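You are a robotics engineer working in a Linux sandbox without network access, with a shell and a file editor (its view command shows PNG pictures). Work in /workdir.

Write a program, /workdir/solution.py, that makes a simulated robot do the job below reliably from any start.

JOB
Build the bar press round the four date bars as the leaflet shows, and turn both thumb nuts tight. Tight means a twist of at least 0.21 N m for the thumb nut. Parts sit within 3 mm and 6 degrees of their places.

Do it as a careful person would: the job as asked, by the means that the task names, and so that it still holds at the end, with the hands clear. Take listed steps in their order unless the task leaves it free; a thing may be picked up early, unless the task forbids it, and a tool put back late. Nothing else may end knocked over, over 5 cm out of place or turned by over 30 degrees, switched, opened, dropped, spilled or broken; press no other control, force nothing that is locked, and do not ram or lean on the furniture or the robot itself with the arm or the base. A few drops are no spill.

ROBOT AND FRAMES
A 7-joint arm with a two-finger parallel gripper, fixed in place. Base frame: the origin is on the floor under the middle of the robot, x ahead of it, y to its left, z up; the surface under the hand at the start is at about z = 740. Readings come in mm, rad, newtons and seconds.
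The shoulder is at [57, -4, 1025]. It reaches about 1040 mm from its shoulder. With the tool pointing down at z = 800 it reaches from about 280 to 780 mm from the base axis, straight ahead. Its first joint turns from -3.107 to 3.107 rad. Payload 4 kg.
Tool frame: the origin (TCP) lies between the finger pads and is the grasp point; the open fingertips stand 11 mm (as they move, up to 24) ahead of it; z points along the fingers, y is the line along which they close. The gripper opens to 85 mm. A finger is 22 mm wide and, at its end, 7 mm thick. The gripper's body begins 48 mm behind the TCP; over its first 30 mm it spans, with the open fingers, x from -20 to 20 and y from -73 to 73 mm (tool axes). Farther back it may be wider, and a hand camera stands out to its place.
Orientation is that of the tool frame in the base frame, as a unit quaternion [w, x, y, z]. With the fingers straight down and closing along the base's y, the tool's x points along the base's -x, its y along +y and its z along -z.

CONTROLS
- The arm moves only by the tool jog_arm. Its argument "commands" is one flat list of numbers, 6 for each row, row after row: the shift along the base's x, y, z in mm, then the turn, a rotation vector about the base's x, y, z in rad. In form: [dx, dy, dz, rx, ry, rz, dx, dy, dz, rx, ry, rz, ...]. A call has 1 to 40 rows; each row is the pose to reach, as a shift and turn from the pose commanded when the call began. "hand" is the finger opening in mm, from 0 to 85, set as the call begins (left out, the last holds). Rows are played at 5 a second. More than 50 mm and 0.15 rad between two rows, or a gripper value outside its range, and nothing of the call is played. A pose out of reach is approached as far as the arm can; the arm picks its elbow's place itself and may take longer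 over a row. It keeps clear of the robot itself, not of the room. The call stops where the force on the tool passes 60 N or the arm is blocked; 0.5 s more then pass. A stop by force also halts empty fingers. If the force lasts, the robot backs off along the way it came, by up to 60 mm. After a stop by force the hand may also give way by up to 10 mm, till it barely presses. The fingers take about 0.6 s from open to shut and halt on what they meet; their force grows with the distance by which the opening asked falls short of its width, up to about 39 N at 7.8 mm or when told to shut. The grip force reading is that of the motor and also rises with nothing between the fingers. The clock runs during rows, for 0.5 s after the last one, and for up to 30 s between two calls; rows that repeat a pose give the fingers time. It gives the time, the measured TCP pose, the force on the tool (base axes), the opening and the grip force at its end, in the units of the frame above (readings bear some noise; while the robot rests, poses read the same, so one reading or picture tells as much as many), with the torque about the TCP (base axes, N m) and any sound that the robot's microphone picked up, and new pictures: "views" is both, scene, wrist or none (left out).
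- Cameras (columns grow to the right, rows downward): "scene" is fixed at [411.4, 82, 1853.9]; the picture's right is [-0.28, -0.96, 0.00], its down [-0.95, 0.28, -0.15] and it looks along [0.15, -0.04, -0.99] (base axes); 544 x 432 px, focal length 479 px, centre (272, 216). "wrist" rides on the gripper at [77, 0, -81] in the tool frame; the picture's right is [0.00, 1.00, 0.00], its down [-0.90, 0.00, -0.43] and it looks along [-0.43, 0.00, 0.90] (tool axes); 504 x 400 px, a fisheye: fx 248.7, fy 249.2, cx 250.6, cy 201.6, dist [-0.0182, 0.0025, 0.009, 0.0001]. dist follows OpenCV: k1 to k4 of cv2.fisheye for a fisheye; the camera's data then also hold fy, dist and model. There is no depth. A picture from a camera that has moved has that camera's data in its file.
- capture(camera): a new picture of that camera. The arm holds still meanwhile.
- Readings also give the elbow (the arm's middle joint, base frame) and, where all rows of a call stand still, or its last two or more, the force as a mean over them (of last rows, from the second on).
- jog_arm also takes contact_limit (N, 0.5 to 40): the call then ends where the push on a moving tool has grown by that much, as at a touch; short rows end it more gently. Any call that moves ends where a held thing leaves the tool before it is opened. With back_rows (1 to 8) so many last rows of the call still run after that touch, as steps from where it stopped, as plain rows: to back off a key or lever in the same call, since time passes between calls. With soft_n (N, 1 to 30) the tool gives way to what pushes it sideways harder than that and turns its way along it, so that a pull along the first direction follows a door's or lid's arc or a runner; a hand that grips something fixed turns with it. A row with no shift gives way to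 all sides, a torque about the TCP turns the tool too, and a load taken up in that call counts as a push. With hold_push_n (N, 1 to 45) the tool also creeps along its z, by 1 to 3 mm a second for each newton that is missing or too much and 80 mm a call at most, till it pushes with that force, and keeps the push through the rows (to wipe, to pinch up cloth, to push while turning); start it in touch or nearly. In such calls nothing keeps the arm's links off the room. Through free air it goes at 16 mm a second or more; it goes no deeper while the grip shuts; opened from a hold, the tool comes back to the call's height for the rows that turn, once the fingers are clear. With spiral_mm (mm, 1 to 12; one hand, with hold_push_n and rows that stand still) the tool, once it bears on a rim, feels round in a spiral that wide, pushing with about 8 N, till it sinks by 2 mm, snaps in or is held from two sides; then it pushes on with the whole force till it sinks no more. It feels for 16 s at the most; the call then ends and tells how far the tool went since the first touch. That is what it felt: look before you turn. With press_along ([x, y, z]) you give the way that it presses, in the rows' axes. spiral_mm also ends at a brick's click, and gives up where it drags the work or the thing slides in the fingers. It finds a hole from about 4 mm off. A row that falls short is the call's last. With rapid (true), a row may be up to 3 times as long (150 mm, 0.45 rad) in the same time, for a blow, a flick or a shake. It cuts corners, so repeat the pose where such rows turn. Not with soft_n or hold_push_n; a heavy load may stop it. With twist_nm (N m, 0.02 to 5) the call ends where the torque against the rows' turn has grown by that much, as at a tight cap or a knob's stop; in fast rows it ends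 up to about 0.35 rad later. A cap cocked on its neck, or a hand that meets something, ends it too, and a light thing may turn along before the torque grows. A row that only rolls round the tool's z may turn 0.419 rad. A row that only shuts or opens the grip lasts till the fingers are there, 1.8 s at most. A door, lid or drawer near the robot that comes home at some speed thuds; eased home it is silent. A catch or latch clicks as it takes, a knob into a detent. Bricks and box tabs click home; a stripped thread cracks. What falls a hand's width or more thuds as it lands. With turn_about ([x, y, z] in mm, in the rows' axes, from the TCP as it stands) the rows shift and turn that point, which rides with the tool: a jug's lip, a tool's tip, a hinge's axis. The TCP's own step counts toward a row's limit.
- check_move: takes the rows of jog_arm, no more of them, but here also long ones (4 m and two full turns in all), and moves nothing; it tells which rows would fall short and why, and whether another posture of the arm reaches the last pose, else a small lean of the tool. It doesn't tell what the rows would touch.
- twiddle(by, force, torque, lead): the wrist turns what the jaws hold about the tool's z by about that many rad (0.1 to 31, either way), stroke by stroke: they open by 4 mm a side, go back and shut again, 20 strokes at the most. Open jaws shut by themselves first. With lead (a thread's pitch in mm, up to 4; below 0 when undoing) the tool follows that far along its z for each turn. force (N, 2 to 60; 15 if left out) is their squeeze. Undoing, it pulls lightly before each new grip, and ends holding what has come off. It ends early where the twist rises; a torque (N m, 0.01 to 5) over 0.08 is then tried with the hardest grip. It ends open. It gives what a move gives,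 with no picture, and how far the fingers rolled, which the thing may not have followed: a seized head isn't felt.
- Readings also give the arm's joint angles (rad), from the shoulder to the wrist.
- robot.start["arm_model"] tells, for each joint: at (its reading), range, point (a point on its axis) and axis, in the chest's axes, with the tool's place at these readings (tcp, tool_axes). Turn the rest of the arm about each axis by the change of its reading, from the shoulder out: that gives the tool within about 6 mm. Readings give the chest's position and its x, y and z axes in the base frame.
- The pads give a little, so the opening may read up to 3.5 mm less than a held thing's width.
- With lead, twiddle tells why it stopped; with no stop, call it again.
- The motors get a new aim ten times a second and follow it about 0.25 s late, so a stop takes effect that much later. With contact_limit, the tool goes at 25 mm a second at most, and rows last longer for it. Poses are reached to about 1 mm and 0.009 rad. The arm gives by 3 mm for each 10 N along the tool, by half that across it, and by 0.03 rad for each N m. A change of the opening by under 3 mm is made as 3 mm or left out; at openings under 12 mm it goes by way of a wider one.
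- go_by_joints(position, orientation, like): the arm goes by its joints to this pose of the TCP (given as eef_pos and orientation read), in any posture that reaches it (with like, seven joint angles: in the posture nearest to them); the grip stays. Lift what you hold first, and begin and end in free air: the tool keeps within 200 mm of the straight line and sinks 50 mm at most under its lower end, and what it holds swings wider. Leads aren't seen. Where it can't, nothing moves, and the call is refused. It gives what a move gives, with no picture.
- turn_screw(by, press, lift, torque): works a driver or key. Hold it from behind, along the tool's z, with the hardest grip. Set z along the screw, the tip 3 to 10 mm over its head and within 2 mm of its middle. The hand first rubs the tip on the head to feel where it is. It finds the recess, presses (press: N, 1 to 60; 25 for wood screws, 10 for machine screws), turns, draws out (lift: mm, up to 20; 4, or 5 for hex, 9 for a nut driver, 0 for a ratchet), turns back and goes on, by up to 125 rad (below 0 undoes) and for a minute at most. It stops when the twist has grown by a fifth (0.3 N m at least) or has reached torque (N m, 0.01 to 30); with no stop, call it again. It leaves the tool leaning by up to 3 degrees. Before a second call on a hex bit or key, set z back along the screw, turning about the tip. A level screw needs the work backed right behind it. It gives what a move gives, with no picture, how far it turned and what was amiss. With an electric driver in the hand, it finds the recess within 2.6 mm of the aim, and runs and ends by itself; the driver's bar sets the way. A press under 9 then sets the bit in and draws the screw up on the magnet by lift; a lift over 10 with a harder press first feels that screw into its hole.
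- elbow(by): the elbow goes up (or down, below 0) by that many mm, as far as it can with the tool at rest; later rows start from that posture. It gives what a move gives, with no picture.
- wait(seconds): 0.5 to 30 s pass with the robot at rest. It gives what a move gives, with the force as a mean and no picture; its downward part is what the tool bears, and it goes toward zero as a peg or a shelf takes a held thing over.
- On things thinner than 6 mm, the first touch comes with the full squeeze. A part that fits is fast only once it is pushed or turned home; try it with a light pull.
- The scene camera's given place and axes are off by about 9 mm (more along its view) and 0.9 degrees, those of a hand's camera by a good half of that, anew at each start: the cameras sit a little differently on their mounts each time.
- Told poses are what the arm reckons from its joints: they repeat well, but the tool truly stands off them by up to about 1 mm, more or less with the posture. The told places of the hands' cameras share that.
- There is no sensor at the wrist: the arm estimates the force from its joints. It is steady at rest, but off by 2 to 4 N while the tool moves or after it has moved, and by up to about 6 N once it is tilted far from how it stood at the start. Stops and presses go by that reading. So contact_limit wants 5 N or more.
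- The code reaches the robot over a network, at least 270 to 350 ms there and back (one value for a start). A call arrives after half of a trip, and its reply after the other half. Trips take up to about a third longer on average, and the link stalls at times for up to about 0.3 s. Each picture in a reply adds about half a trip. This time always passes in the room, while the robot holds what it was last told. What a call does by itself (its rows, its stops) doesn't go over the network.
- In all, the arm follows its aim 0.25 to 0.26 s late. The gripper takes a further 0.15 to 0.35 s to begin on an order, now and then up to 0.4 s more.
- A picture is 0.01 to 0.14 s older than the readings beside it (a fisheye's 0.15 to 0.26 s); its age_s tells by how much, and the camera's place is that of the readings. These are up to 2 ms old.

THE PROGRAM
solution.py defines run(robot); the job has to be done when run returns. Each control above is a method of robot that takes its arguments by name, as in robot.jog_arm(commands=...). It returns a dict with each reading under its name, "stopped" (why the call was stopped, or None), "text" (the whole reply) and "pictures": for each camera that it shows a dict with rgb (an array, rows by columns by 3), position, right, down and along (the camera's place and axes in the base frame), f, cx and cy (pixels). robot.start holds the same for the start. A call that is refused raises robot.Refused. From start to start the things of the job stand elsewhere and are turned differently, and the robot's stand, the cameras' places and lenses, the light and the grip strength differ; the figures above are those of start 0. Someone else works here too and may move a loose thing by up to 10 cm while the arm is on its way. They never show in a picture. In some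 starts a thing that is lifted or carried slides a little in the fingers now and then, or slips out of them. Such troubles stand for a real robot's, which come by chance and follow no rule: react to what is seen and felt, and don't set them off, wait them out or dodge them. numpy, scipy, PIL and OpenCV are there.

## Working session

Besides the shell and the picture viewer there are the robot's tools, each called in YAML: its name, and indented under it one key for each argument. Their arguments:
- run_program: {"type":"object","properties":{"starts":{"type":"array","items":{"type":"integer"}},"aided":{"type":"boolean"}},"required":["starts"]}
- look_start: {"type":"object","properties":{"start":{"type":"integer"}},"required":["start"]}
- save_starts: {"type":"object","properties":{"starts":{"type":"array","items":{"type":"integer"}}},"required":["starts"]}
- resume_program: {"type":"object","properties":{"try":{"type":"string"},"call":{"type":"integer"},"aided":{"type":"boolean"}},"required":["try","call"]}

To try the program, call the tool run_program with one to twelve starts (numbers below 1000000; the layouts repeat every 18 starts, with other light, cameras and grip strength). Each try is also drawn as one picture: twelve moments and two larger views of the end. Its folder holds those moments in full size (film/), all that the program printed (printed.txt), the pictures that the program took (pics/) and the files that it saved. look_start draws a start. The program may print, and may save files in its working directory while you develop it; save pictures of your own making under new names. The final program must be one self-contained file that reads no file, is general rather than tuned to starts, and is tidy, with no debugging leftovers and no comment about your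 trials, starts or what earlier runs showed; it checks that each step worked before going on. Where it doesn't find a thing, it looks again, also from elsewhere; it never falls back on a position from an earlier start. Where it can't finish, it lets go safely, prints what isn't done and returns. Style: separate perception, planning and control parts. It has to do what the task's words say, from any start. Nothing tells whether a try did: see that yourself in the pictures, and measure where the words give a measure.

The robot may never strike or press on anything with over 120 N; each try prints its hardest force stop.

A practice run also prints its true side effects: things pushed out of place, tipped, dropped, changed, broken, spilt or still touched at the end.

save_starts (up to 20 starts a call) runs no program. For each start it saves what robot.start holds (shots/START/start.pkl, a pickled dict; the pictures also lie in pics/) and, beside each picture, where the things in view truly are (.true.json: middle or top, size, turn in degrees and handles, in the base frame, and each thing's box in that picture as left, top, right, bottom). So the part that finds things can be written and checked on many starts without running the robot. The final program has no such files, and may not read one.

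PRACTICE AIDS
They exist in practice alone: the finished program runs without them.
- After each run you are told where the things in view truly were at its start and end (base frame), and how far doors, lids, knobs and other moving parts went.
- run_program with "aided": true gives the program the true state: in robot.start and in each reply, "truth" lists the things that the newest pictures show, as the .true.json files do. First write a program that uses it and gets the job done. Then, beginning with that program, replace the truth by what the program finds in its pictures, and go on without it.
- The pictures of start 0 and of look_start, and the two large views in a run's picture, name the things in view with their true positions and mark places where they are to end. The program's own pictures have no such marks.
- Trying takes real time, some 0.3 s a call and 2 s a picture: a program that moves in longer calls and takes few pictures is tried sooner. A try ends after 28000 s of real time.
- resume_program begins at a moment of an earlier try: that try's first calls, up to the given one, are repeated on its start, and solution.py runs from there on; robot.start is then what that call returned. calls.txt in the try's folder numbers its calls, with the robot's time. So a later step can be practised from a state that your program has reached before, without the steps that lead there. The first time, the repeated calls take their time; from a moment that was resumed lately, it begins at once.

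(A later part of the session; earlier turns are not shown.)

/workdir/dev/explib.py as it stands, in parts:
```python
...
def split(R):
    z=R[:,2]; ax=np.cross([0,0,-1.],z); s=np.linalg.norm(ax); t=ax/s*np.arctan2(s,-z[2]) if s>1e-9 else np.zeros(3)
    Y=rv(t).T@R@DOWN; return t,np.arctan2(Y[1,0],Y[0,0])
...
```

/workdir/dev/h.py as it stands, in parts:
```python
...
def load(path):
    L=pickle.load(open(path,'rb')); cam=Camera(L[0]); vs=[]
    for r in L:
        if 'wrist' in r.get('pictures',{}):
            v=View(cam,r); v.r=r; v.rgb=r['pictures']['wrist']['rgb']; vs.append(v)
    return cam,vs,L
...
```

run_program:
  starts: [166,167,168,169,170,171,172,173,174,175,176,177]

```text
start 166: the program ran to its end; ended at 1660 s after 500 calls; force stops 0; side effects: none; picture: runs/031_start166/film.png
truly, at the start (base frame, mm): press base middle [530.0, 0.0, 791.0], turned 10.0 degrees; grooved wall middle [641.0, 320.0, 762.0], turned -90.0 degrees; grooved wall middle [688.0, 320.0, 762.0], turned 90.0 degrees; parting plate middle [558.0, 408.0, 764.0], turned -90.0 degrees; parting plate middle [558.0, 364.0, 764.0], turned -90.0 degrees; parting plate middle [558.0, 320.0, 764.0], turned -90.0 degrees; parting plate middle [558.0, 276.0, 764.0], turned -90.0 degrees; parting plate middle [558.0, 232.0, 764.0], turned -90.0 degrees; date bar middle [456.0, 420.0, 758.0], turned -31.0 degrees; pressing block middle [448.0, -183.0, 765.0], turned -90.0 degrees; date bar middle [445.0, 348.0, 758.0], turned -90.0 degrees; pressing block middle [448.0, -241.0, 765.0], turned -90.0 degrees; date bar middle [445.0, 292.0, 758.0], turned -90.0 degrees; pressing block middle [448.0, -299.0, 765.0], turned -90.0 degrees; date bar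 middle [445.0, 236.0, 758.0], turned -90.0 degrees; pressing block middle [448.0, -357.0, 765.0], turned -90.0 degrees
truly, at the end (base frame, mm): press base middle [530.0, 0.0, 791.0], turned 10.0 degrees; grooved wall middle [522.0, 48.0, 765.0], turned -170.0 degrees; grooved wall middle [539.0, -47.0, 765.0], turned 10.0 degrees; parting plate middle [600.0, 12.0, 767.0], turned -170.0 degrees; parting plate middle [461.0, -12.0, 767.0], turned -170.0 degrees; parting plate middle [565.0, 7.0, 767.0], turned -170.0 degrees; parting plate middle [530.0, 1.0, 767.0], turned -170.0 degrees; parting plate middle [496.0, -6.0, 767.0], turned -170.0 degrees; pressing block middle [479.0, -9.0, 788.0], turned -170.0 degrees; pressing block middle [513.0, -3.0, 788.0], turned -170.0 degrees; pressing block middle [583.0, 10.0, 788.0], turned -170.0 degrees; pressing block middle [549.0, 3.0, 788.0], turned -170.0 degrees; press bridge middle [531.0, 1.0, 812.0], turned 10.0 degrees; spacer collar middle [637.0, 19.0, 825.0], turned 175.0 degrees; thumb nut middle [637.0, 19.0, 840.0], turned -162.0 degrees; thumb nut middle [424.0, -19.0, 840.0], turned -72.0 degrees
The press is built and both nuts are tight.

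start 167: the program ran to its end; ended at 1884 s after 544 calls; force stops 0; side effects: none; picture: runs/031_start167/film.png
truly, at the start (base frame, mm): press base middle [574.0, 21.0, 791.0], turned 172.0 degrees; grooved wall middle [691.0, 320.0, 762.0], turned -90.0 degrees; grooved wall middle [735.0, 280.0, 762.0], turned -92.0 degrees; parting plate middle [608.0, 408.0, 764.0], turned -90.0 degrees; parting plate middle [608.0, 364.0, 764.0], turned -90.0 degrees; parting plate middle [608.0, 320.0, 764.0], turned -90.0 degrees; parting plate middle [608.0, 276.0, 764.0], turned -90.0 degrees; parting plate middle [608.0, 232.0, 764.0], turned -90.0 degrees; date bar middle [495.0, 404.0, 758.0], turned -90.0 degrees; pressing block middle [503.0, -187.0, 765.0], turned -91.0 degrees; date bar middle [495.0, 348.0, 758.0], turned -90.0 degrees; pressing block middle [484.0, -248.0, 765.0], turned 70.0 degrees; date bar middle [475.0, 302.0, 758.0], turned 87.0 degrees; pressing block middle [501.0, -303.0, 765.0], turned -91.0 degrees; date bar middle [495.0, 236.0, 758.0], turned -90.0 degrees; pressing block middle [538.0, -380.0, 765.0], turned -34.0 degrees
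truly, at the end (base frame, mm): press base middle [574.0, 22.0, 791.0], turned 171.0 degrees; grooved wall middle [580.0, 70.0, 765.0], turned 171.0 degrees; grooved wall middle [567.0, -26.0, 765.0], turned -9.0 degrees; parting plate middle [643.0, 12.0, 767.0], turned -8.0 degrees; parting plate middle [504.0, 32.0, 767.0], turned -8.0 degrees; parting plate middle [609.0, 16.0, 767.0], turned -8.0 degrees; parting plate middle [574.0, 21.0, 767.0], turned -8.0 degrees; parting plate middle [539.0, 26.0, 767.0], turned -9.0 degrees; pressing block middle [521.0, 30.0, 788.0], turned -8.0 degrees; pressing block middle [592.0, 20.0, 788.0], turned 172.0 degrees; pressing block middle [557.0, 24.0, 788.0], turned -8.0 degrees; pressing block middle [626.0, 13.0, 788.0], turned 172.0 degrees; press bridge middle [574.0, 22.0, 812.0], turned -9.0 degrees; spacer collar middle [467.0, 38.0, 826.0], turned -76.0 degrees; spacer collar middle [681.0, 7.0, 824.0], turned -53.0 degrees; thumb nut middle [680.0, 6.0, 839.0], turned 156.0 degrees
the block isn't held as it should be (opening 0.0 mm); looking again
the arm was stopped on its way: stopped in row 8: the held thing left the tool; the commanded pose is now the measured one; looking again
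The press is built and both nuts are tight.

start 168: the program ran to its end; ended at 1551 s after 464 calls; force stops 0; side effects: none; picture: runs/031_start168/film.png
truly, at the start (base frame, mm): press base middle [523.0, 38.0, 791.0], turned 154.0 degrees; grooved wall middle [641.0, 320.0, 762.0], turned -90.0 degrees; grooved wall middle [688.0, 320.0, 762.0], turned 90.0 degrees; parting plate middle [558.0, 408.0, 764.0], turned -90.0 degrees; parting plate middle [558.0, 364.0, 764.0], turned -90.0 degrees; parting plate middle [558.0, 320.0, 764.0], turned -90.0 degrees; parting plate middle [558.0, 276.0, 764.0], turned -90.0 degrees; parting plate middle [558.0, 232.0, 764.0], turned -90.0 degrees; date bar middle [506.0, 463.0, 750.0], turned -89.0 degrees; pressing block middle [439.0, -187.0, 765.0], turned -85.0 degrees; date bar middle [463.0, 384.0, 758.0], turned -25.0 degrees; pressing block middle [541.0, -242.0, 765.0], turned -4.0 degrees; date bar middle [445.0, 292.0, 758.0], turned -90.0 degrees; pressing block middle [402.0, -294.0, 765.0], turned -82.0 degrees; date bar middle [445.0, 236.0, 758.0], turned -90.0 degrees; pressing block middle [449.0, -409.0, 763.0], turned -66.0 degrees
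truly, at the end (base frame, mm): press base middle [523.0, 38.0, 791.0], turned 155.0 degrees; grooved wall middle [544.0, 81.0, 765.0], turned 155.0 degrees; grooved wall middle [503.0, -6.0, 765.0], turned -25.0 degrees; parting plate middle [587.0, 7.0, 767.0], turned -25.0 degrees; parting plate middle [461.0, 68.0, 767.0], turned -26.0 degrees; parting plate middle [555.0, 22.0, 767.0], turned -25.0 degrees; parting plate middle [524.0, 38.0, 767.0], turned -25.0 degrees; parting plate middle [492.0, 54.0, 767.0], turned -25.0 degrees; pressing block middle [476.0, 61.0, 788.0], turned -26.0 degrees; pressing block middle [540.0, 31.0, 788.0], turned 155.0 degrees; pressing block middle [507.0, 47.0, 788.0], turned -25.0 degrees; pressing block middle [572.0, 16.0, 788.0], turned -25.0 degrees; press bridge middle [523.0, 37.0, 812.0], turned -25.0 degrees; spacer collar middle [425.0, 84.0, 825.0], turned -52.0 degrees; thumb nut middle [621.0, -9.0, 840.0], turned -26.0 degrees; thumb nut middle [426.0, 84.0, 840.0], turned -42.0 degrees
The press is built and both nuts are tight.

start 169: the program ran to its end; ended at 1949 s after 562 calls; force stops 0; side effects: none; picture: runs/031_start169/film.png
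truly, at the start (base frame, mm): press base middle [509.0, 77.0, 791.0], turned -101.0 degrees; grooved wall middle [637.0, 367.0, 762.0], turned -91.0 degrees; grooved wall middle [684.0, 367.0, 762.0], turned 89.0 degrees; parting plate middle [555.0, 456.0, 764.0], turned -91.0 degrees; parting plate middle [555.0, 412.0, 764.0], turned -91.0 degrees; parting plate middle [554.0, 368.0, 764.0], turned -91.0 degrees; parting plate middle [554.0, 324.0, 764.0], turned -91.0 degrees; parting plate middle [553.0, 280.0, 764.0], turned -91.0 degrees; date bar middle [502.0, 508.0, 754.0], turned 89.0 degrees; pressing block middle [389.0, -142.0, 764.0], turned 85.0 degrees; date bar middle [627.0, 501.0, 756.0], turned 76.0 degrees; pressing block middle [453.0, -235.0, 765.0], turned 168.0 degrees; date bar middle [441.0, 342.0, 758.0], turned -91.0 degrees; pressing block middle [389.0, -332.0, 764.0], turned 111.0 degrees; date bar middle [440.0, 286.0, 758.0], turned -91.0 degrees; pressing block middle [483.0, -330.0, 765.0], turned -42.0 degrees
truly, at the end (base frame, mm): press base middle [509.0, 77.0, 791.0], turned -101.0 degrees; grooved wall middle [461.0, 86.0, 765.0], turned -101.0 degrees; grooved wall middle [556.0, 68.0, 765.0], turned 79.0 degrees; parting plate middle [523.0, 146.0, 767.0], turned -100.0 degrees; parting plate middle [496.0, 8.0, 767.0], turned -100.0 degrees; parting plate middle [516.0, 112.0, 767.0], turned -100.0 degrees; parting plate middle [509.0, 77.0, 767.0], turned -100.0 degrees; parting plate middle [502.0, 42.0, 767.0], turned -101.0 degrees; pressing block middle [512.0, 93.0, 788.0], turned 80.0 degrees; pressing block middle [500.0, 24.0, 788.0], turned -100.0 degrees; pressing block middle [519.0, 128.0, 788.0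], turned -100.0 degrees; pressing block middle [505.0, 59.0, 788.0], turned -101.0 degrees; press bridge middle [509.0, 77.0, 812.0], turned 79.0 degrees; spacer collar middle [528.0, 184.0, 825.0], turned -55.0 degrees; spacer collar middle [489.0, -29.0, 825.0], turned -85.0 degrees; thumb nut middle [528.0, 183.0, 840.0], turned 58.0 degrees
the block isn't held as it should be (opening 0.0 mm); looking again
The press is built and both nuts are tight.

start 170: the program ran to its end; ended at 1626 s after 478 calls; force stops 0; side effects: none; picture: runs/031_start170/film.png
truly, at the start (base frame, mm): press base middle [659.0, -11.0, 791.0], turned -91.0 degrees; grooved wall middle [747.0, 236.0, 762.0], turned 91.0 degrees; grooved wall middle [788.0, 270.0, 762.0], turned 90.0 degrees; parting plate middle [658.0, 358.0, 764.0], turned -90.0 degrees; parting plate middle [658.0, 314.0, 764.0], turned -90.0 degrees; parting plate middle [658.0, 270.0, 764.0], turned -90.0 degrees; parting plate middle [658.0, 226.0, 764.0], turned -90.0 degrees; parting plate middle [658.0, 182.0, 764.0], turned -90.0 degrees; date bar middle [547.0, 410.0, 756.0], turned 127.0 degrees; pressing block middle [556.0, -244.0, 765.0], turned -93.0 degrees; date bar middle [545.0, 298.0, 758.0], turned -90.0 degrees; pressing block middle [553.0, -302.0, 765.0], turned -93.0 degrees; date bar middle [545.0, 242.0, 758.0], turned -90.0 degrees; pressing block middle [606.0, -358.0, 765.0], turned 97.0 degrees; date bar middle [545.0, 186.0, 758.0], turned -90.0 degrees; pressing block middle [505.0, -437.0, 765.0], turned -24.0 degrees
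truly, at the end (base frame, mm): press base middle [659.0, -11.0, 791.0], turned -91.0 degrees; grooved wall middle [610.0, -10.0, 765.0], turned -91.0 degrees; grooved wall middle [707.0, -12.0, 765.0], turned 89.0 degrees; parting plate middle [661.0, 59.0, 767.0], turned -91.0 degrees; parting plate middle [658.0, -82.0, 767.0], turned -91.0 degrees; parting plate middle [660.0, 24.0, 767.0], turned -91.0 degrees; parting plate middle [659.0, -46.0, 767.0], turned -91.0 degrees; parting plate middle [659.0, -11.0, 767.0], turned -91.0 degrees; pressing block middle [660.0, 7.0, 788.0], turned -91.0 degrees; pressing block middle [660.0, -28.0, 788.0], turned -91.0 degrees; pressing block middle [659.0, -64.0, 788.0], turned 89.0 degrees; pressing block middle [661.0, 42.0, 788.0], turned 89.0 degrees; press bridge middle [659.0, -10.0, 812.0], turned -91.0 degrees; spacer collar middle [661.0, 97.0, 825.0], turned -167.0 degrees; spacer collar middle [657.0, -120.0, 825.0], turned -9.0 degrees; thumb nut middle [657.0, -119.0, 839.0], turned 105.0 degrees
The press is built and both nuts are tight.

start 171: the program ran to its end; ended at 1756 s after 511 calls; force stops 0; side effects: none; picture: runs/031_start171/film.png
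truly, at the start (base frame, mm): press base middle [636.0, 20.0, 791.0], turned -10.0 degrees; grooved wall middle [691.0, 320.0, 762.0], turned -90.0 degrees; grooved wall middle [732.0, 289.0, 762.0], turned -89.0 degrees; parting plate middle [608.0, 408.0, 764.0], turned -90.0 degrees; parting plate middle [608.0, 364.0, 764.0], turned -90.0 degrees; parting plate middle [608.0, 320.0, 764.0], turned -90.0 degrees; parting plate middle [608.0, 276.0, 764.0], turned -90.0 degrees; parting plate middle [608.0, 232.0, 764.0], turned -90.0 degrees; date bar middle [511.0, 420.0, 758.0], turned 53.0 degrees; pressing block middle [684.0, -183.0, 765.0], turned 94.0 degrees; date bar middle [495.0, 348.0, 758.0], turned -90.0 degrees; pressing block middle [498.0, -241.0, 765.0], turned -90.0 degrees; date bar middle [495.0, 292.0, 758.0], turned -90.0 degrees; pressing block middle [498.0, -299.0, 765.0], turned -90.0 degrees; date bar middle [495.0, 236.0, 758.0], turned -90.0 degrees; pressing block middle [474.0, -394.0, 765.0], turned 175.0 degrees
truly, at the end (base frame, mm): press base middle [636.0, 20.0, 791.0], turned -9.0 degrees; grooved wall middle [629.0, -28.0, 765.0], turned -9.0 degrees; grooved wall middle [644.0, 67.0, 765.0], turned 171.0 degrees; parting plate middle [567.0, 32.0, 767.0], turned -9.0 degrees; parting plate middle [706.0, 8.0, 767.0], turned -9.0 degrees; parting plate middle [671.0, 14.0, 767.0], turned -9.0 degrees; parting plate middle [637.0, 20.0, 767.0], turned -9.0 degrees; parting plate middle [602.0, 26.0, 767.0], turned -9.0 degrees; pressing block middle [655.0, 17.0, 788.0], turned 171.0 degrees; pressing block middle [618.0, 24.0, 788.0], turned -9.0 degrees; pressing block middle [586.0, 29.0, 788.0], turned -9.0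 degrees; pressing block middle [690.0, 12.0, 788.0], turned -9.0 degrees; press bridge middle [636.0, 20.0, 812.0], turned -10.0 degrees; spacer collar middle [742.0, 2.0, 825.0], turned -96.0 degrees; spacer collar middle [530.0, 38.0, 825.0], turned -68.0 degrees; thumb nut middle [530.0, 38.0, 840.0], turned 34.0 degrees
no wall is to be seen; looking again
the bar was moved; looking again
The press is built and both nuts are tight.

start 172: the program ran to its end; ended at 1481 s after 407 calls; force stops 0; side effects: date bar on the floor; picture: runs/031_start172/film.png
truly, at the start (base frame, mm): press base middle [646.0, 128.0, 791.0], turned 3.0 degrees; grooved wall middle [741.0, 370.0, 762.0], turned -90.0 degrees; grooved wall middle [788.0, 370.0, 762.0], turned 90.0 degrees; parting plate middle [658.0, 458.0, 764.0], turned -90.0 degrees; parting plate middle [658.0, 414.0, 764.0], turned -90.0 degrees; parting plate middle [658.0, 370.0, 764.0], turned -90.0 degrees; parting plate middle [658.0, 326.0, 764.0], turned -90.0 degrees; parting plate middle [658.0, 282.0, 764.0], turned -90.0 degrees; date bar middle [545.0, 454.0, 758.0], turned -90.0 degrees; pressing block middle [548.0, -133.0, 765.0], turned -90.0 degrees; date bar middle [545.0, 398.0, 758.0], turned -90.0 degrees; pressing block middle [531.0, -225.0, 765.0], turned -2.0 degrees; date bar middle [529.0, 522.0, 753.0], turned -87.0 degrees; pressing block middle [540.0, -344.0, 765.0], turned 179.0 degrees; date bar middle [545.0, 286.0, 758.0], turned -90.0 degrees; pressing block middle [597.0, -322.0, 765.0], turned 18.0 degrees
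truly, at the end (base frame, mm): 
the bar has left the hand; looking again
no bar is to be seen; looking again
no bar is to be seen; looking again
no bar is to be seen; looking again
no bar is to be seen; looking again
no bar is to be seen; looking again
no bar is to be seen; looking again
no bar is to be seen; looking again
no bar is to be seen; looking again
no bar is to be seen; looking again
no bar is to be seen; looking again
no bar is to be seen; looking again
no bar is to be seen; looking again
no bar is to be seen; looking again
no bar is to be seen; looking again
no bar is to be seen; looking again
Not finished: too many attempts have failed. The nuts aren't known to be tight. Not built in: bar, block, block, block, block, beam, spacer, spacer, nut, nut.

start 173: the program ran to its end; ended at 1733 s after 499 calls; force stops 0; side effects: none; picture: runs/031_start173/film.png
truly, at the start (base frame, mm): press base middle [563.0, 161.0, 791.0], turned -27.0 degrees; grooved wall middle [691.0, 420.0, 762.0], turned -90.0 degrees; grooved wall middle [738.0, 420.0, 762.0], turned 90.0 degrees; parting plate middle [608.0, 508.0, 764.0], turned -90.0 degrees; parting plate middle [608.0, 464.0, 764.0], turned -90.0 degrees; parting plate middle [608.0, 420.0, 764.0], turned -90.0 degrees; parting plate middle [608.0, 376.0, 764.0], turned -90.0 degrees; parting plate middle [608.0, 332.0, 764.0], turned -90.0 degrees; date bar middle [526.0, 542.0, 758.0], turned 12.0 degrees; pressing block middle [442.0, -98.0, 765.0], turned -69.0 degrees; date bar middle [495.0, 448.0, 758.0], turned -90.0 degrees; pressing block middle [501.0, -149.0, 765.0], turned -84.0 degrees; date bar middle [495.0, 392.0, 758.0], turned -90.0 degrees; pressing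 block middle [462.0, -223.0, 765.0], turned -69.0 degrees; date bar middle [495.0, 336.0, 758.0], turned -90.0 degrees; pressing block middle [484.0, -299.0, 765.0], turned 93.0 degrees
truly, at the end (base frame, mm): press base middle [563.0, 162.0, 791.0], turned -26.0 degrees; grooved wall middle [585.0, 205.0, 765.0], turned 154.0 degrees; grooved wall middle [542.0, 118.0, 765.0], turned -26.0 degrees; parting plate middle [626.0, 130.0, 767.0], turned -26.0 degrees; parting plate middle [501.0, 194.0, 767.0], turned -26.0 degrees; parting plate middle [595.0, 146.0, 767.0], turned -26.0 degrees; parting plate middle [563.0, 161.0, 767.0], turned -26.0 degrees; parting plate middle [532.0, 178.0, 767.0], turned -26.0 degrees; pressing block middle [517.0, 185.0, 788.0], turned -26.0 degrees; pressing block middle [610.0, 137.0, 788.0], turned -27.0 degrees; pressing block middle [548.0, 169.0, 788.0], turned -27.0 degrees; pressing block middle [580.0, 154.0, 788.0], turned 154.0 degrees; press bridge middle [564.0, 161.0, 812.0], turned -26.0 degrees; spacer collar middle [659.0, 113.0, 825.0], turned -92.0 degrees; thumb nut middle [466.0, 210.0, 840.0], turned 59.0 degrees; thumb nut middle [660.0, 113.0, 840.0], turned -88.0 degrees
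the nut was moved; looking again
the nut isn't held as it should be (opening 0.0 mm); looking again
The press is built and both nuts are tight.

start 174: the program ran to its end; ended at 1740 s after 535 calls; force stops 0; side effects: none; picture: runs/031_start174/film.png
truly, at the start (base frame, mm): press base middle [524.0, 113.0, 791.0], turned 161.0 degrees; grooved wall middle [641.0, 420.0, 762.0], turned -90.0 degrees; grooved wall middle [688.0, 420.0, 762.0], turned 90.0 degrees; parting plate middle [558.0, 508.0, 764.0], turned -90.0 degrees; parting plate middle [558.0, 464.0, 764.0], turned -90.0 degrees; parting plate middle [558.0, 420.0, 764.0], turned -90.0 degrees; parting plate middle [558.0, 376.0, 764.0], turned -90.0 degrees; parting plate middle [558.0, 332.0, 764.0], turned -90.0 degrees; date bar middle [445.0, 504.0, 758.0], turned -90.0 degrees; pressing block middle [433.0, -100.0, 765.0], turned -78.0 degrees; date bar middle [445.0, 448.0, 758.0], turned -90.0 degrees; pressing block middle [445.0, -156.0, 765.0], turned -78.0 degrees; date bar middle [631.0, 564.0, 754.0], turned 97.0 degrees; pressing block middle [457.0, -213.0, 765.0], turned -78.0 degrees; date bar middle [440.0, 391.0, 758.0], turned -109.0 degrees; pressing block middle [497.0, -290.0, 765.0], turned 24.0 degrees
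truly, at the end (base frame, mm): press base middle [524.0, 113.0, 791.0], turned 161.0 degrees; grooved wall middle [539.0, 159.0, 765.0], turned 162.0 degrees; grooved wall middle [509.0, 68.0, 765.0], turned -19.0 degrees; parting plate middle [590.0, 92.0, 767.0], turned -18.0 degrees; parting plate middle [457.0, 135.0, 767.0], turned -19.0 degrees; parting plate middle [557.0, 102.0, 767.0], turned -18.0 degrees; parting plate middle [523.0, 114.0, 767.0], turned -18.0 degrees; parting plate middle [491.0, 125.0, 767.0], turned -18.0 degrees; pressing block middle [541.0, 107.0, 788.0], turned -18.0 degrees; date bar middle [541.0, 107.0, 761.0], turned -17.0 degrees; pressing block middle [473.0, 130.0, 788.0], turned -19.0 degrees; pressing block middle [573.0, 97.0, 788.0], turned -18.0 degrees; pressing block middle [507.0, 119.0, 788.0], turned 162.0 degrees; press bridge middle [523.0, 114.0, 812.0], turned -18.0 degrees; spacer collar middle [421.0, 148.0, 825.0], turned -35.0 degrees; spacer collar middle [626.0, 79.0, 825.0], turned -61.0 degrees
the block was moved; looking again
The press is built and both nuts are tight.

start 175: the program ran to its end; ended at 1520 s after 463 calls; force stops 0; side effects: none; picture: runs/031_start175/film.png
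truly, at the start (base frame, mm): press base middle [572.0, 36.0, 791.0], turned -18.0 degrees; grooved wall middle [691.0, 320.0, 762.0], turned -90.0 degrees; grooved wall middle [738.0, 320.0, 762.0], turned 90.0 degrees; parting plate middle [608.0, 408.0, 764.0], turned -90.0 degrees; parting plate middle [608.0, 364.0, 764.0], turned -90.0 degrees; parting plate middle [608.0, 320.0, 764.0], turned -90.0 degrees; parting plate middle [608.0, 276.0, 764.0], turned -90.0 degrees; parting plate middle [608.0, 232.0, 764.0], turned -90.0 degrees; date bar middle [514.0, 450.0, 757.0], turned -153.0 degrees; pressing block middle [498.0, -183.0, 765.0], turned -90.0 degrees; date bar middle [495.0, 348.0, 758.0], turned -90.0 degrees; pressing block middle [610.0, -383.0, 765.0], turned -77.0 degrees; date bar middle [495.0, 292.0, 758.0], turned -90.0 degrees; pressing block middle [450.0, -252.0, 765.0], turned -53.0 degrees; date bar middle [495.0, 236.0, 758.0], turned -90.0 degrees; pressing block middle [483.0, -400.0, 764.0], turned 138.0 degrees
truly, at the end (base frame, mm): press base middle [572.0, 36.0, 791.0], turned -19.0 degrees; grooved wall middle [588.0, 82.0, 765.0], turned 161.0 degrees; grooved wall middle [557.0, -10.0, 765.0], turned -19.0 degrees; parting plate middle [639.0, 14.0, 767.0], turned -18.0 degrees; parting plate middle [506.0, 57.0, 767.0], turned -18.0 degrees; parting plate middle [606.0, 24.0, 767.0], turned -18.0 degrees; parting plate middle [573.0, 36.0, 767.0], turned -18.0 degrees; parting plate middle [539.0, 46.0, 767.0], turned -19.0 degrees; pressing block middle [555.0, 42.0, 788.0], turned -19.0 degrees; pressing block middle [624.0, 19.0, 788.0], turned -18.0 degrees; pressing block middle [523.0, 54.0, 788.0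], turned -18.0 degrees; pressing block middle [590.0, 32.0, 788.0], turned -18.0 degrees; press bridge middle [573.0, 36.0, 812.0], turned 161.0 degrees; spacer collar middle [675.0, 2.0, 825.0], turned -115.0 degrees; spacer collar middle [470.0, 70.0, 825.0], turned -135.0 degrees; thumb nut middle [675.0, 2.0, 840.0], turned -80.0 degrees
The press is built and both nuts are tight.

start 176: the program ran to its end; ended at 1276 s after 225 calls; force stops 0; side effects: none; picture: runs/031_start176/film.png
truly, at the start (base frame, mm): press base middle [639.0, 89.0, 791.0], turned 165.0 degrees; grooved wall middle [691.0, 420.0, 762.0], turned -90.0 degrees; grooved wall middle [738.0, 420.0, 762.0], turned 90.0 degrees; parting plate middle [608.0, 508.0, 764.0], turned -90.0 degrees; parting plate middle [608.0, 464.0, 764.0], turned -90.0 degrees; parting plate middle [608.0, 420.0, 764.0], turned -90.0 degrees; parting plate middle [608.0, 376.0, 764.0], turned -90.0 degrees; parting plate middle [608.0, 332.0, 764.0], turned -90.0 degrees; date bar middle [495.0, 504.0, 758.0], turned -90.0 degrees; pressing block middle [507.0, -100.0, 765.0], turned -92.0 degrees; date bar middle [495.0, 448.0, 758.0], turned -90.0 degrees; pressing block middle [505.0, -158.0, 765.0], turned -92.0 degrees; date bar middle [495.0, 392.0, 758.0], turned -90.0 degrees; pressing block middle [536.0, -224.0, 765.0], turned 94.0 degrees; date bar middle [495.0, 336.0, 758.0], turned -90.0 degrees; pressing block middle [500.0, -301.0, 765.0], turned 74.0 degrees
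truly, at the end (base frame, mm): press base middle [639.0, 89.0, 791.0], turned 165.0 degrees; grooved wall middle [652.0, 136.0, 765.0], turned 165.0 degrees; grooved wall middle [777.0, 419.0, 748.0], turned 92.0 degrees; parting plate middle [608.0, 508.0, 764.0], turned -90.0 degrees; parting plate middle [608.0, 464.0, 764.0], turned -90.0 degrees; parting plate middle [608.0, 420.0, 764.0], turned -90.0 degrees; parting plate middle [608.0, 376.0, 764.0], turned -90.0 degrees; parting plate middle [608.0, 332.0, 764.0], turned -90.0 degrees; date bar middle [495.0, 504.0, 758.0], turned -90.0 degrees; pressing block middle [507.0, -100.0, 765.0], turned -92.0 degrees; date bar middle [495.0, 448.0, 758.0], turned -90.0 degrees; pressing block middle [505.0, -158.0, 765.0], turned -92.0 degrees; date bar middle [495.0, 392.0, 758.0], turned -90.0 degrees; pressing block middle [536.0, -224.0, 765.0], turned 94.0 degrees; date bar middle [495.0, 336.0, 758.0], turned -90.0 degrees; pressing block middle [500.0, -301.0, 765.0], turned 74.0 degrees
the wall isn't held as it should be (opening 0.0 mm); looking again
there was no way to take the wall as it lay; looking again
there was no way to take the wall as it lay; looking again
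there was no way to take the wall as it lay; looking again
there was no way to take the wall as it lay; looking again
there was no way to take the wall as it lay; looking again
there was no way to take the wall as it lay; looking again
there was no way to take the wall as it lay; looking again
there was no way to take the wall as it lay; looking again
there was no way to take the wall as it lay; looking again
there was no way to take the wall as it lay; looking again
there was no way to take the wall as it lay; looking again
there was no way to take the wall as it lay; looking again
there was no way to take the wall as it lay; looking again
there was no way to take the wall as it lay; looking again
there was no way to take the wall as it lay; looking again
Not finished: too many attempts have failed. The nuts aren't known to be tight. Not built in: wall, plate, plate, plate, plate, plate, bar, bar, bar, bar, block, block, block, block, beam, spacer, spacer, nut, nut.

start 177: the program ran to its end; ended at 1657 s after 492 calls; force stops 0; side effects: none; picture: runs/031_start177/film.png
truly, at the start (base frame, mm): press base middle [540.0, -62.0, 791.0], turned 111.0 degrees; grooved wall middle [641.0, 220.0, 762.0], turned -90.0 degrees; grooved wall middle [688.0, 220.0, 762.0], turned 90.0 degrees; parting plate middle [558.0, 308.0, 764.0], turned -90.0 degrees; parting plate middle [558.0, 264.0, 764.0], turned -90.0 degrees; parting plate middle [558.0, 220.0, 764.0], turned -90.0 degrees; parting plate middle [558.0, 176.0, 764.0], turned -90.0 degrees; parting plate middle [558.0, 132.0, 764.0], turned -90.0 degrees; date bar middle [620.0, 367.0, 754.0], turned -68.0 degrees; pressing block middle [418.0, -530.0, 761.0], turned 62.0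 degrees; date bar middle [427.0, 276.0, 758.0], turned 169.0 degrees; pressing block middle [409.0, -332.0, 765.0], turned -121.0 degrees; date bar middle [445.0, 192.0, 758.0], turned -90.0 degrees; pressing block middle [417.0, -407.0, 765.0], turned -90.0 degrees; date bar middle [445.0, 136.0, 758.0], turned -90.0 degrees; pressing block middle [449.0, -465.0, 765.0], turned -90.0 degrees
truly, at the end (base frame, mm): press base middle [540.0, -62.0, 791.0], turned 111.0 degrees; grooved wall middle [586.0, -45.0, 765.0], turned 111.0 degrees; grooved wall middle [495.0, -79.0, 765.0], turned -69.0 degrees; parting plate middle [566.0, -128.0, 767.0], turned -70.0 degrees; parting plate middle [516.0, 4.0, 767.0], turned -69.0 degrees; parting plate middle [553.0, -95.0, 767.0], turned -69.0 degrees; parting plate middle [541.0, -62.0, 767.0], turned -70.0 degrees; parting plate middle [528.0, -30.0, 767.0], turned -69.0 degrees; pressing block middle [560.0, -111.0, 788.0], turned 111.0 degrees; pressing block middle [523.0, -12.0, 788.0], turned -69.0 degrees; pressing block middle [534.0, -46.0, 788.0], turned -69.0 degrees; pressing block middle [547.0, -77.0, 788.0], turned -70.0 degrees; press bridge middle [540.0, -62.0, 812.0], turned -69.0 degrees; spacer collar middle [578.0, -163.0, 826.0], turned 31.0 degrees; thumb nut middle [502.0, 39.0, 840.0], turned -9.0 degrees; thumb nut middle [578.0, -163.0, 840.0], turned -104.0 degrees
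the wall was moved; looking again
The press is built and both nuts are tight.
```

```bash
cd /workdir && ls runs/031_start172 && ls runs/031_start172/pics | wc -l && head -c 600 runs/031_start172/calls.txt && echo && grep -n "left the" runs/031_start172/calls.txt | cut -c1-200; ls runs/031_start172/pics | sed -n '100,140p' | tr '\n' ' '
```

```text
calls.txt
film
film.png
pics
printed.txt
solution.py
504
1 4.3 s jog_arm
2 7.3 s jog_arm
3 10.3 s jog_arm
4 13.0 s jog_arm
5 15.8 s jog_arm
6 18.6 s jog_arm
7 21.4 s jog_arm
8 24.0 s jog_arm
9 26.6 s jog_arm
10 35.6 s jog_arm
11 39.3 s jog_arm
12 42.5 s jog_arm
13 45.8 s jog_arm
14 49.0 s jog_arm
15 52.2 s jog_arm
16 55.9 s jog_arm
17 76.3 s jog_arm
18 79.9 s jog_arm
19 82.2 s jog_arm
20 84.6 s jog_arm
21 87.1 s jog_arm
22 88.9 s jog_arm
23 92.0 s jog_arm
24 94.2 s jog_arm
25 99.0 s jog_arm
26 103.3 s jog_arm
27 107.1 s jog_arm
28 109.2 s jog_arm
29 111.2 s jog_arm
30 113.0 s jog_arm
31 117.0 s jog_arm
32 121.7 s jog_arm
33 123.6 s jog_arm
34 126.5 
127_wrist.png 128_wrist.json 128_wrist.png 129_wrist.json 129_wrist.png 131_wrist.json 131_wrist.png 133_wrist.json 133_wrist.png 139_wrist.json 139_wrist.png 140_wrist.json 140_wrist.png 143_wrist.json 143_wrist.png 149_wrist.json 149_wrist.png 150_wrist.json 150_wrist.png 151_wrist.json 151_wrist.png 152_wrist.json 152_wrist.png 155_wrist.json 155_wrist.png 160_wrist.json 160_wrist.png 161_wrist.json 161_wrist.png 165_wrist.json 165_wrist.png 169_wrist.json 169_wrist.png 170_wrist.json 170_wrist.png 171_wrist.json 171_wrist.png 173_wrist.json 173_wrist.png 175_wrist.json 175_wrist.png 
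```

View /workdir/runs/031_start172/film.png

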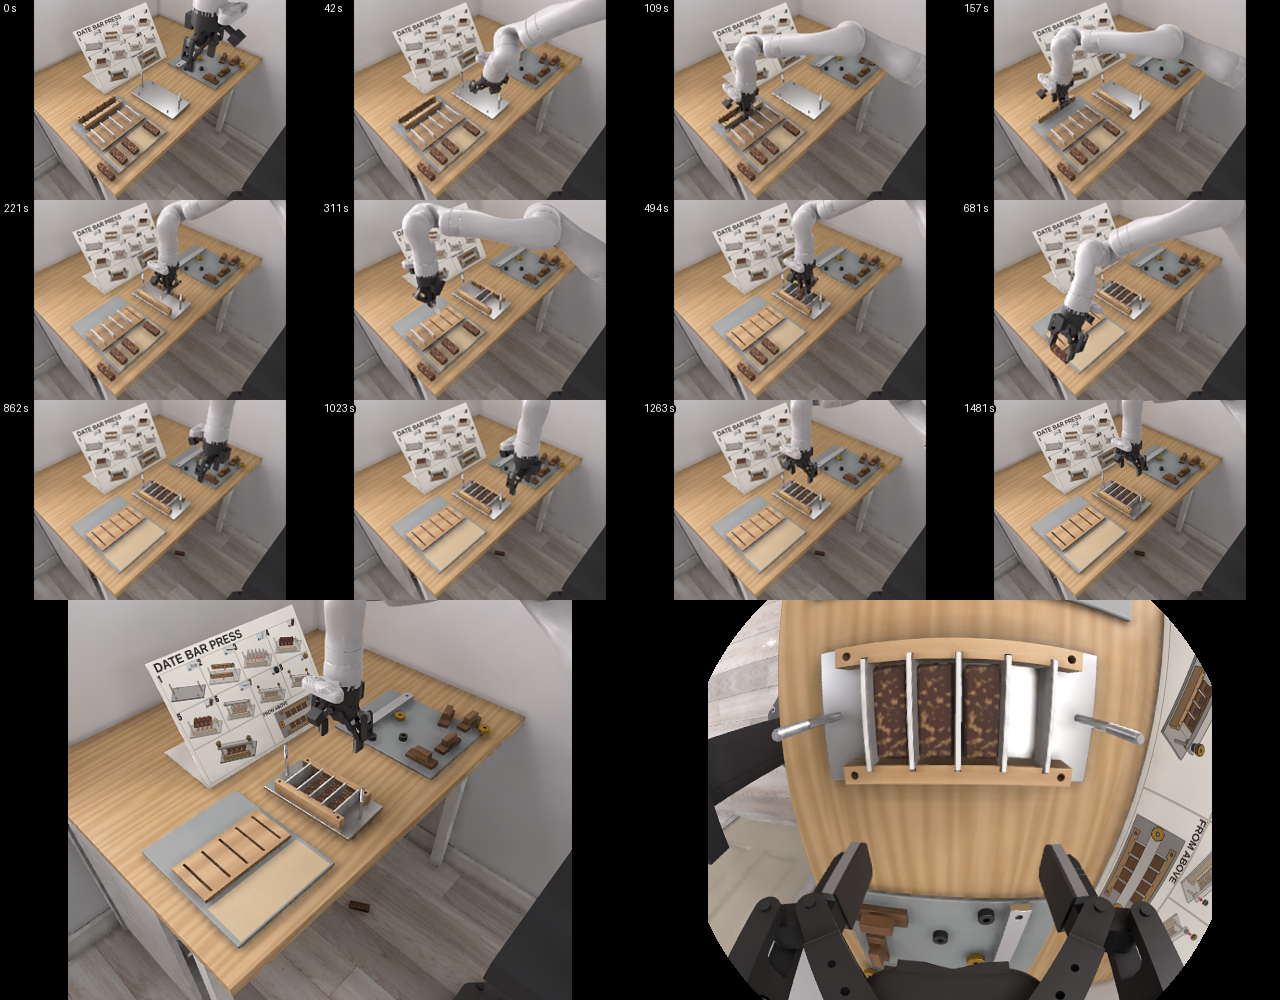

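View /workdir/runs/031_start176/film.png

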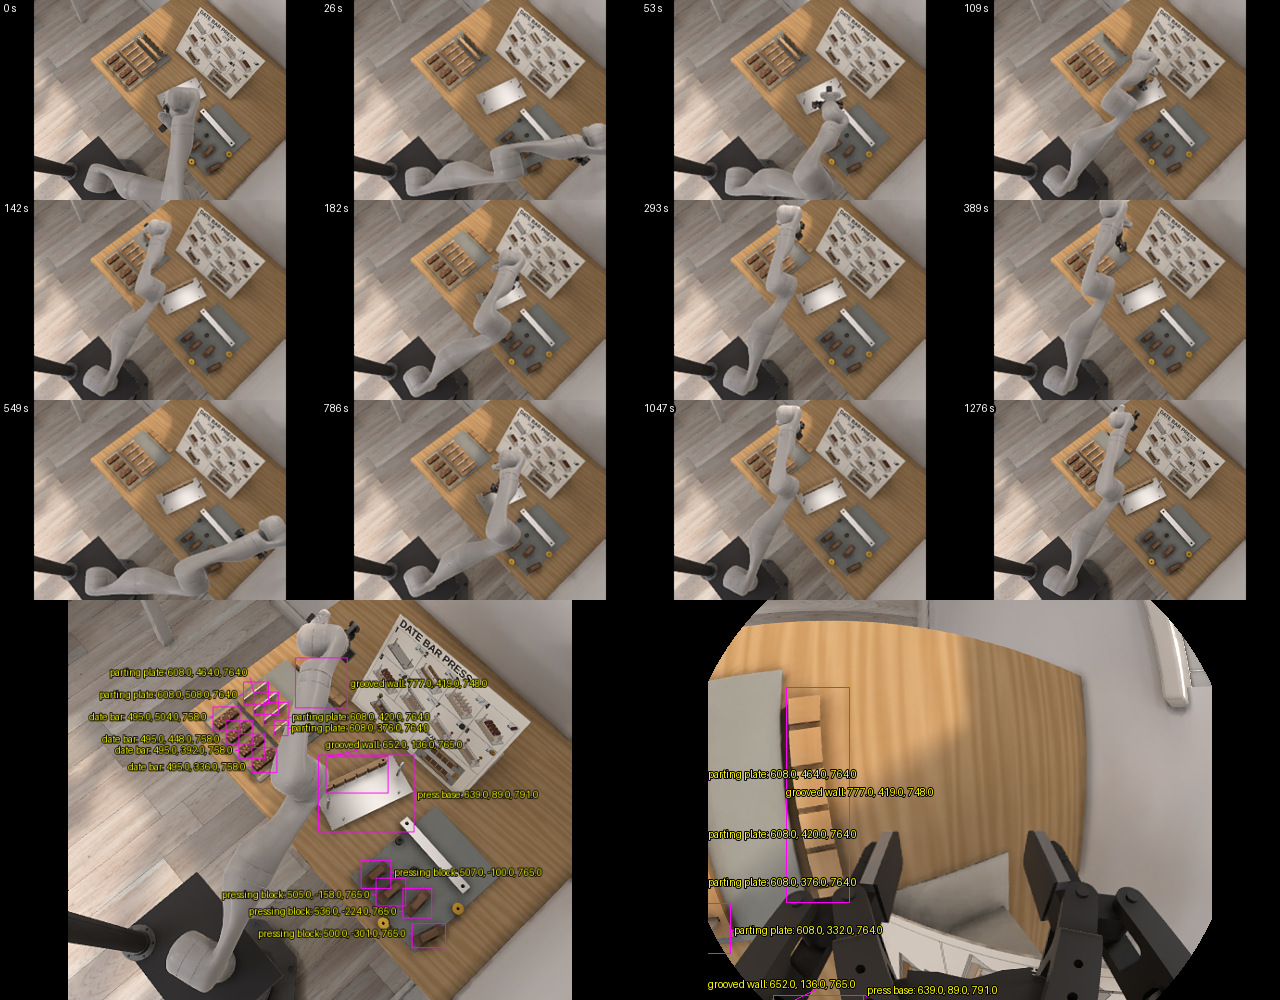

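```bash
cd /workdir && for d in runs/030_* runs/031_*; do echo -n "$(basename $d | cut -c10-):$(stat -c %y $d/film.png | cut -c12-16) "; done; echo; python3 - <<'EOF'
import json,glob,cv2,numpy as np
d='/workdir/runs/031_start172/'
T={int(l.split()[0]):l.split()[1] for l in open(d+'calls.txt') if l[0].isdigit()}
fs=sorted(glob.glob(d+'pics/*_wrist.json'))
ns=[int(f.split('/')[-1][:3]) for f in fs]
sel=[(n,f) for n,f in zip(ns,fs) if 660<float(T.get(n,0))<790]
ims=[]
for n,f in sel:
    j=json.load(open(f)); print(n,T[n],np.round(j['position']),np.round(j['along'],2),np.round(j['right'],2))
for n,f in sel[:12]:
    im=cv2.resize(cv2.imread(f[:-4]+'png'),None,fx=.75,fy=.75); cv2.putText(im,str(n),(5,20),0,.7,(0,0,255),2); ims.append(im)
while len(ims)%4: ims.append(ims[0]*0)
cv2.imwrite('/workdir/tmp/a.png',np.vstack([np.hstack(ims[i:i+4]) for i in range(0,len(ims),4)]))
print([(n,T[n]) for n in T if 660<float(T[n])<790])
EOF
```

```text
154:00:00 155:00:00 156:00:00 157:00:00 158:00:00 159:00:00 160:00:00 161:00:00 162:00:00 163:00:00 164:00:00 165:00:00 166:00:00 167:00:00 168:00:00 169:00:00 170:00:00 171:00:00 172:00:00 173:00:00 174:00:00 175:00:00 176:00:00 177:00:00 
247 666.7 [652. 205. 961.] [ 0.03 -0.43 -0.9 ] [1.   0.06 0.01]
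248 668.4 [655. 145. 961.] [ 0.03 -0.43 -0.9 ] [1.   0.05 0.01]
249 670.5 [605. 514. 961.] [-0.42  0.01 -0.91] [-0.   -1.   -0.01]
250 672.1 [606. 394. 961.] [-0.43  0.   -0.9 ] [-0. -1. -0.]
252 676.0 [622. 453. 881.] [-0.43  0.   -0.9 ] [ 0. -1. -0.]
268 751.7 [583. 201. 972.] [ 0.02 -0.43 -0.9 ] [1.   0.05 0.  ]
270 757.2 [582. 202. 910.] [ 0.02 -0.43 -0.9 ] [ 1.    0.05 -0.  ]
276 778.6 [583. 202. 961.] [ 0.03 -0.42 -0.9 ] [1.   0.05 0.01]
277 780.4 [585. 141. 962.] [ 0.03 -0.42 -0.9 ] [1.   0.05 0.01]
[(244, '660.9'), (245, '662.7'), (246, '664.8'), (247, '666.7'), (248, '668.4'), (249, '670.5'), (250, '672.1'), (251, '674.1'), (252, '676.0'), (253, '677.3'), (254, '679.3'), (255, '680.5'), (256, '689.2'), (257, '692.5'), (258, '698.1'), (259, '701.1'), (260, '703.8'), (261, '706.6'), (262, '709.4'), (263, '712.2'), (264, '714.8'), (265, '717.6'), (266, '725.0'), (267, '726.8'), (268, '751.7'), (269, '754.6'), (270, '757.2'), (271, '760.0'), (272, '762.9'), (273, '765.7'), (274, '768.3'), (275, '771.3'), (276, '778.6'), (277, '780.4')]
```

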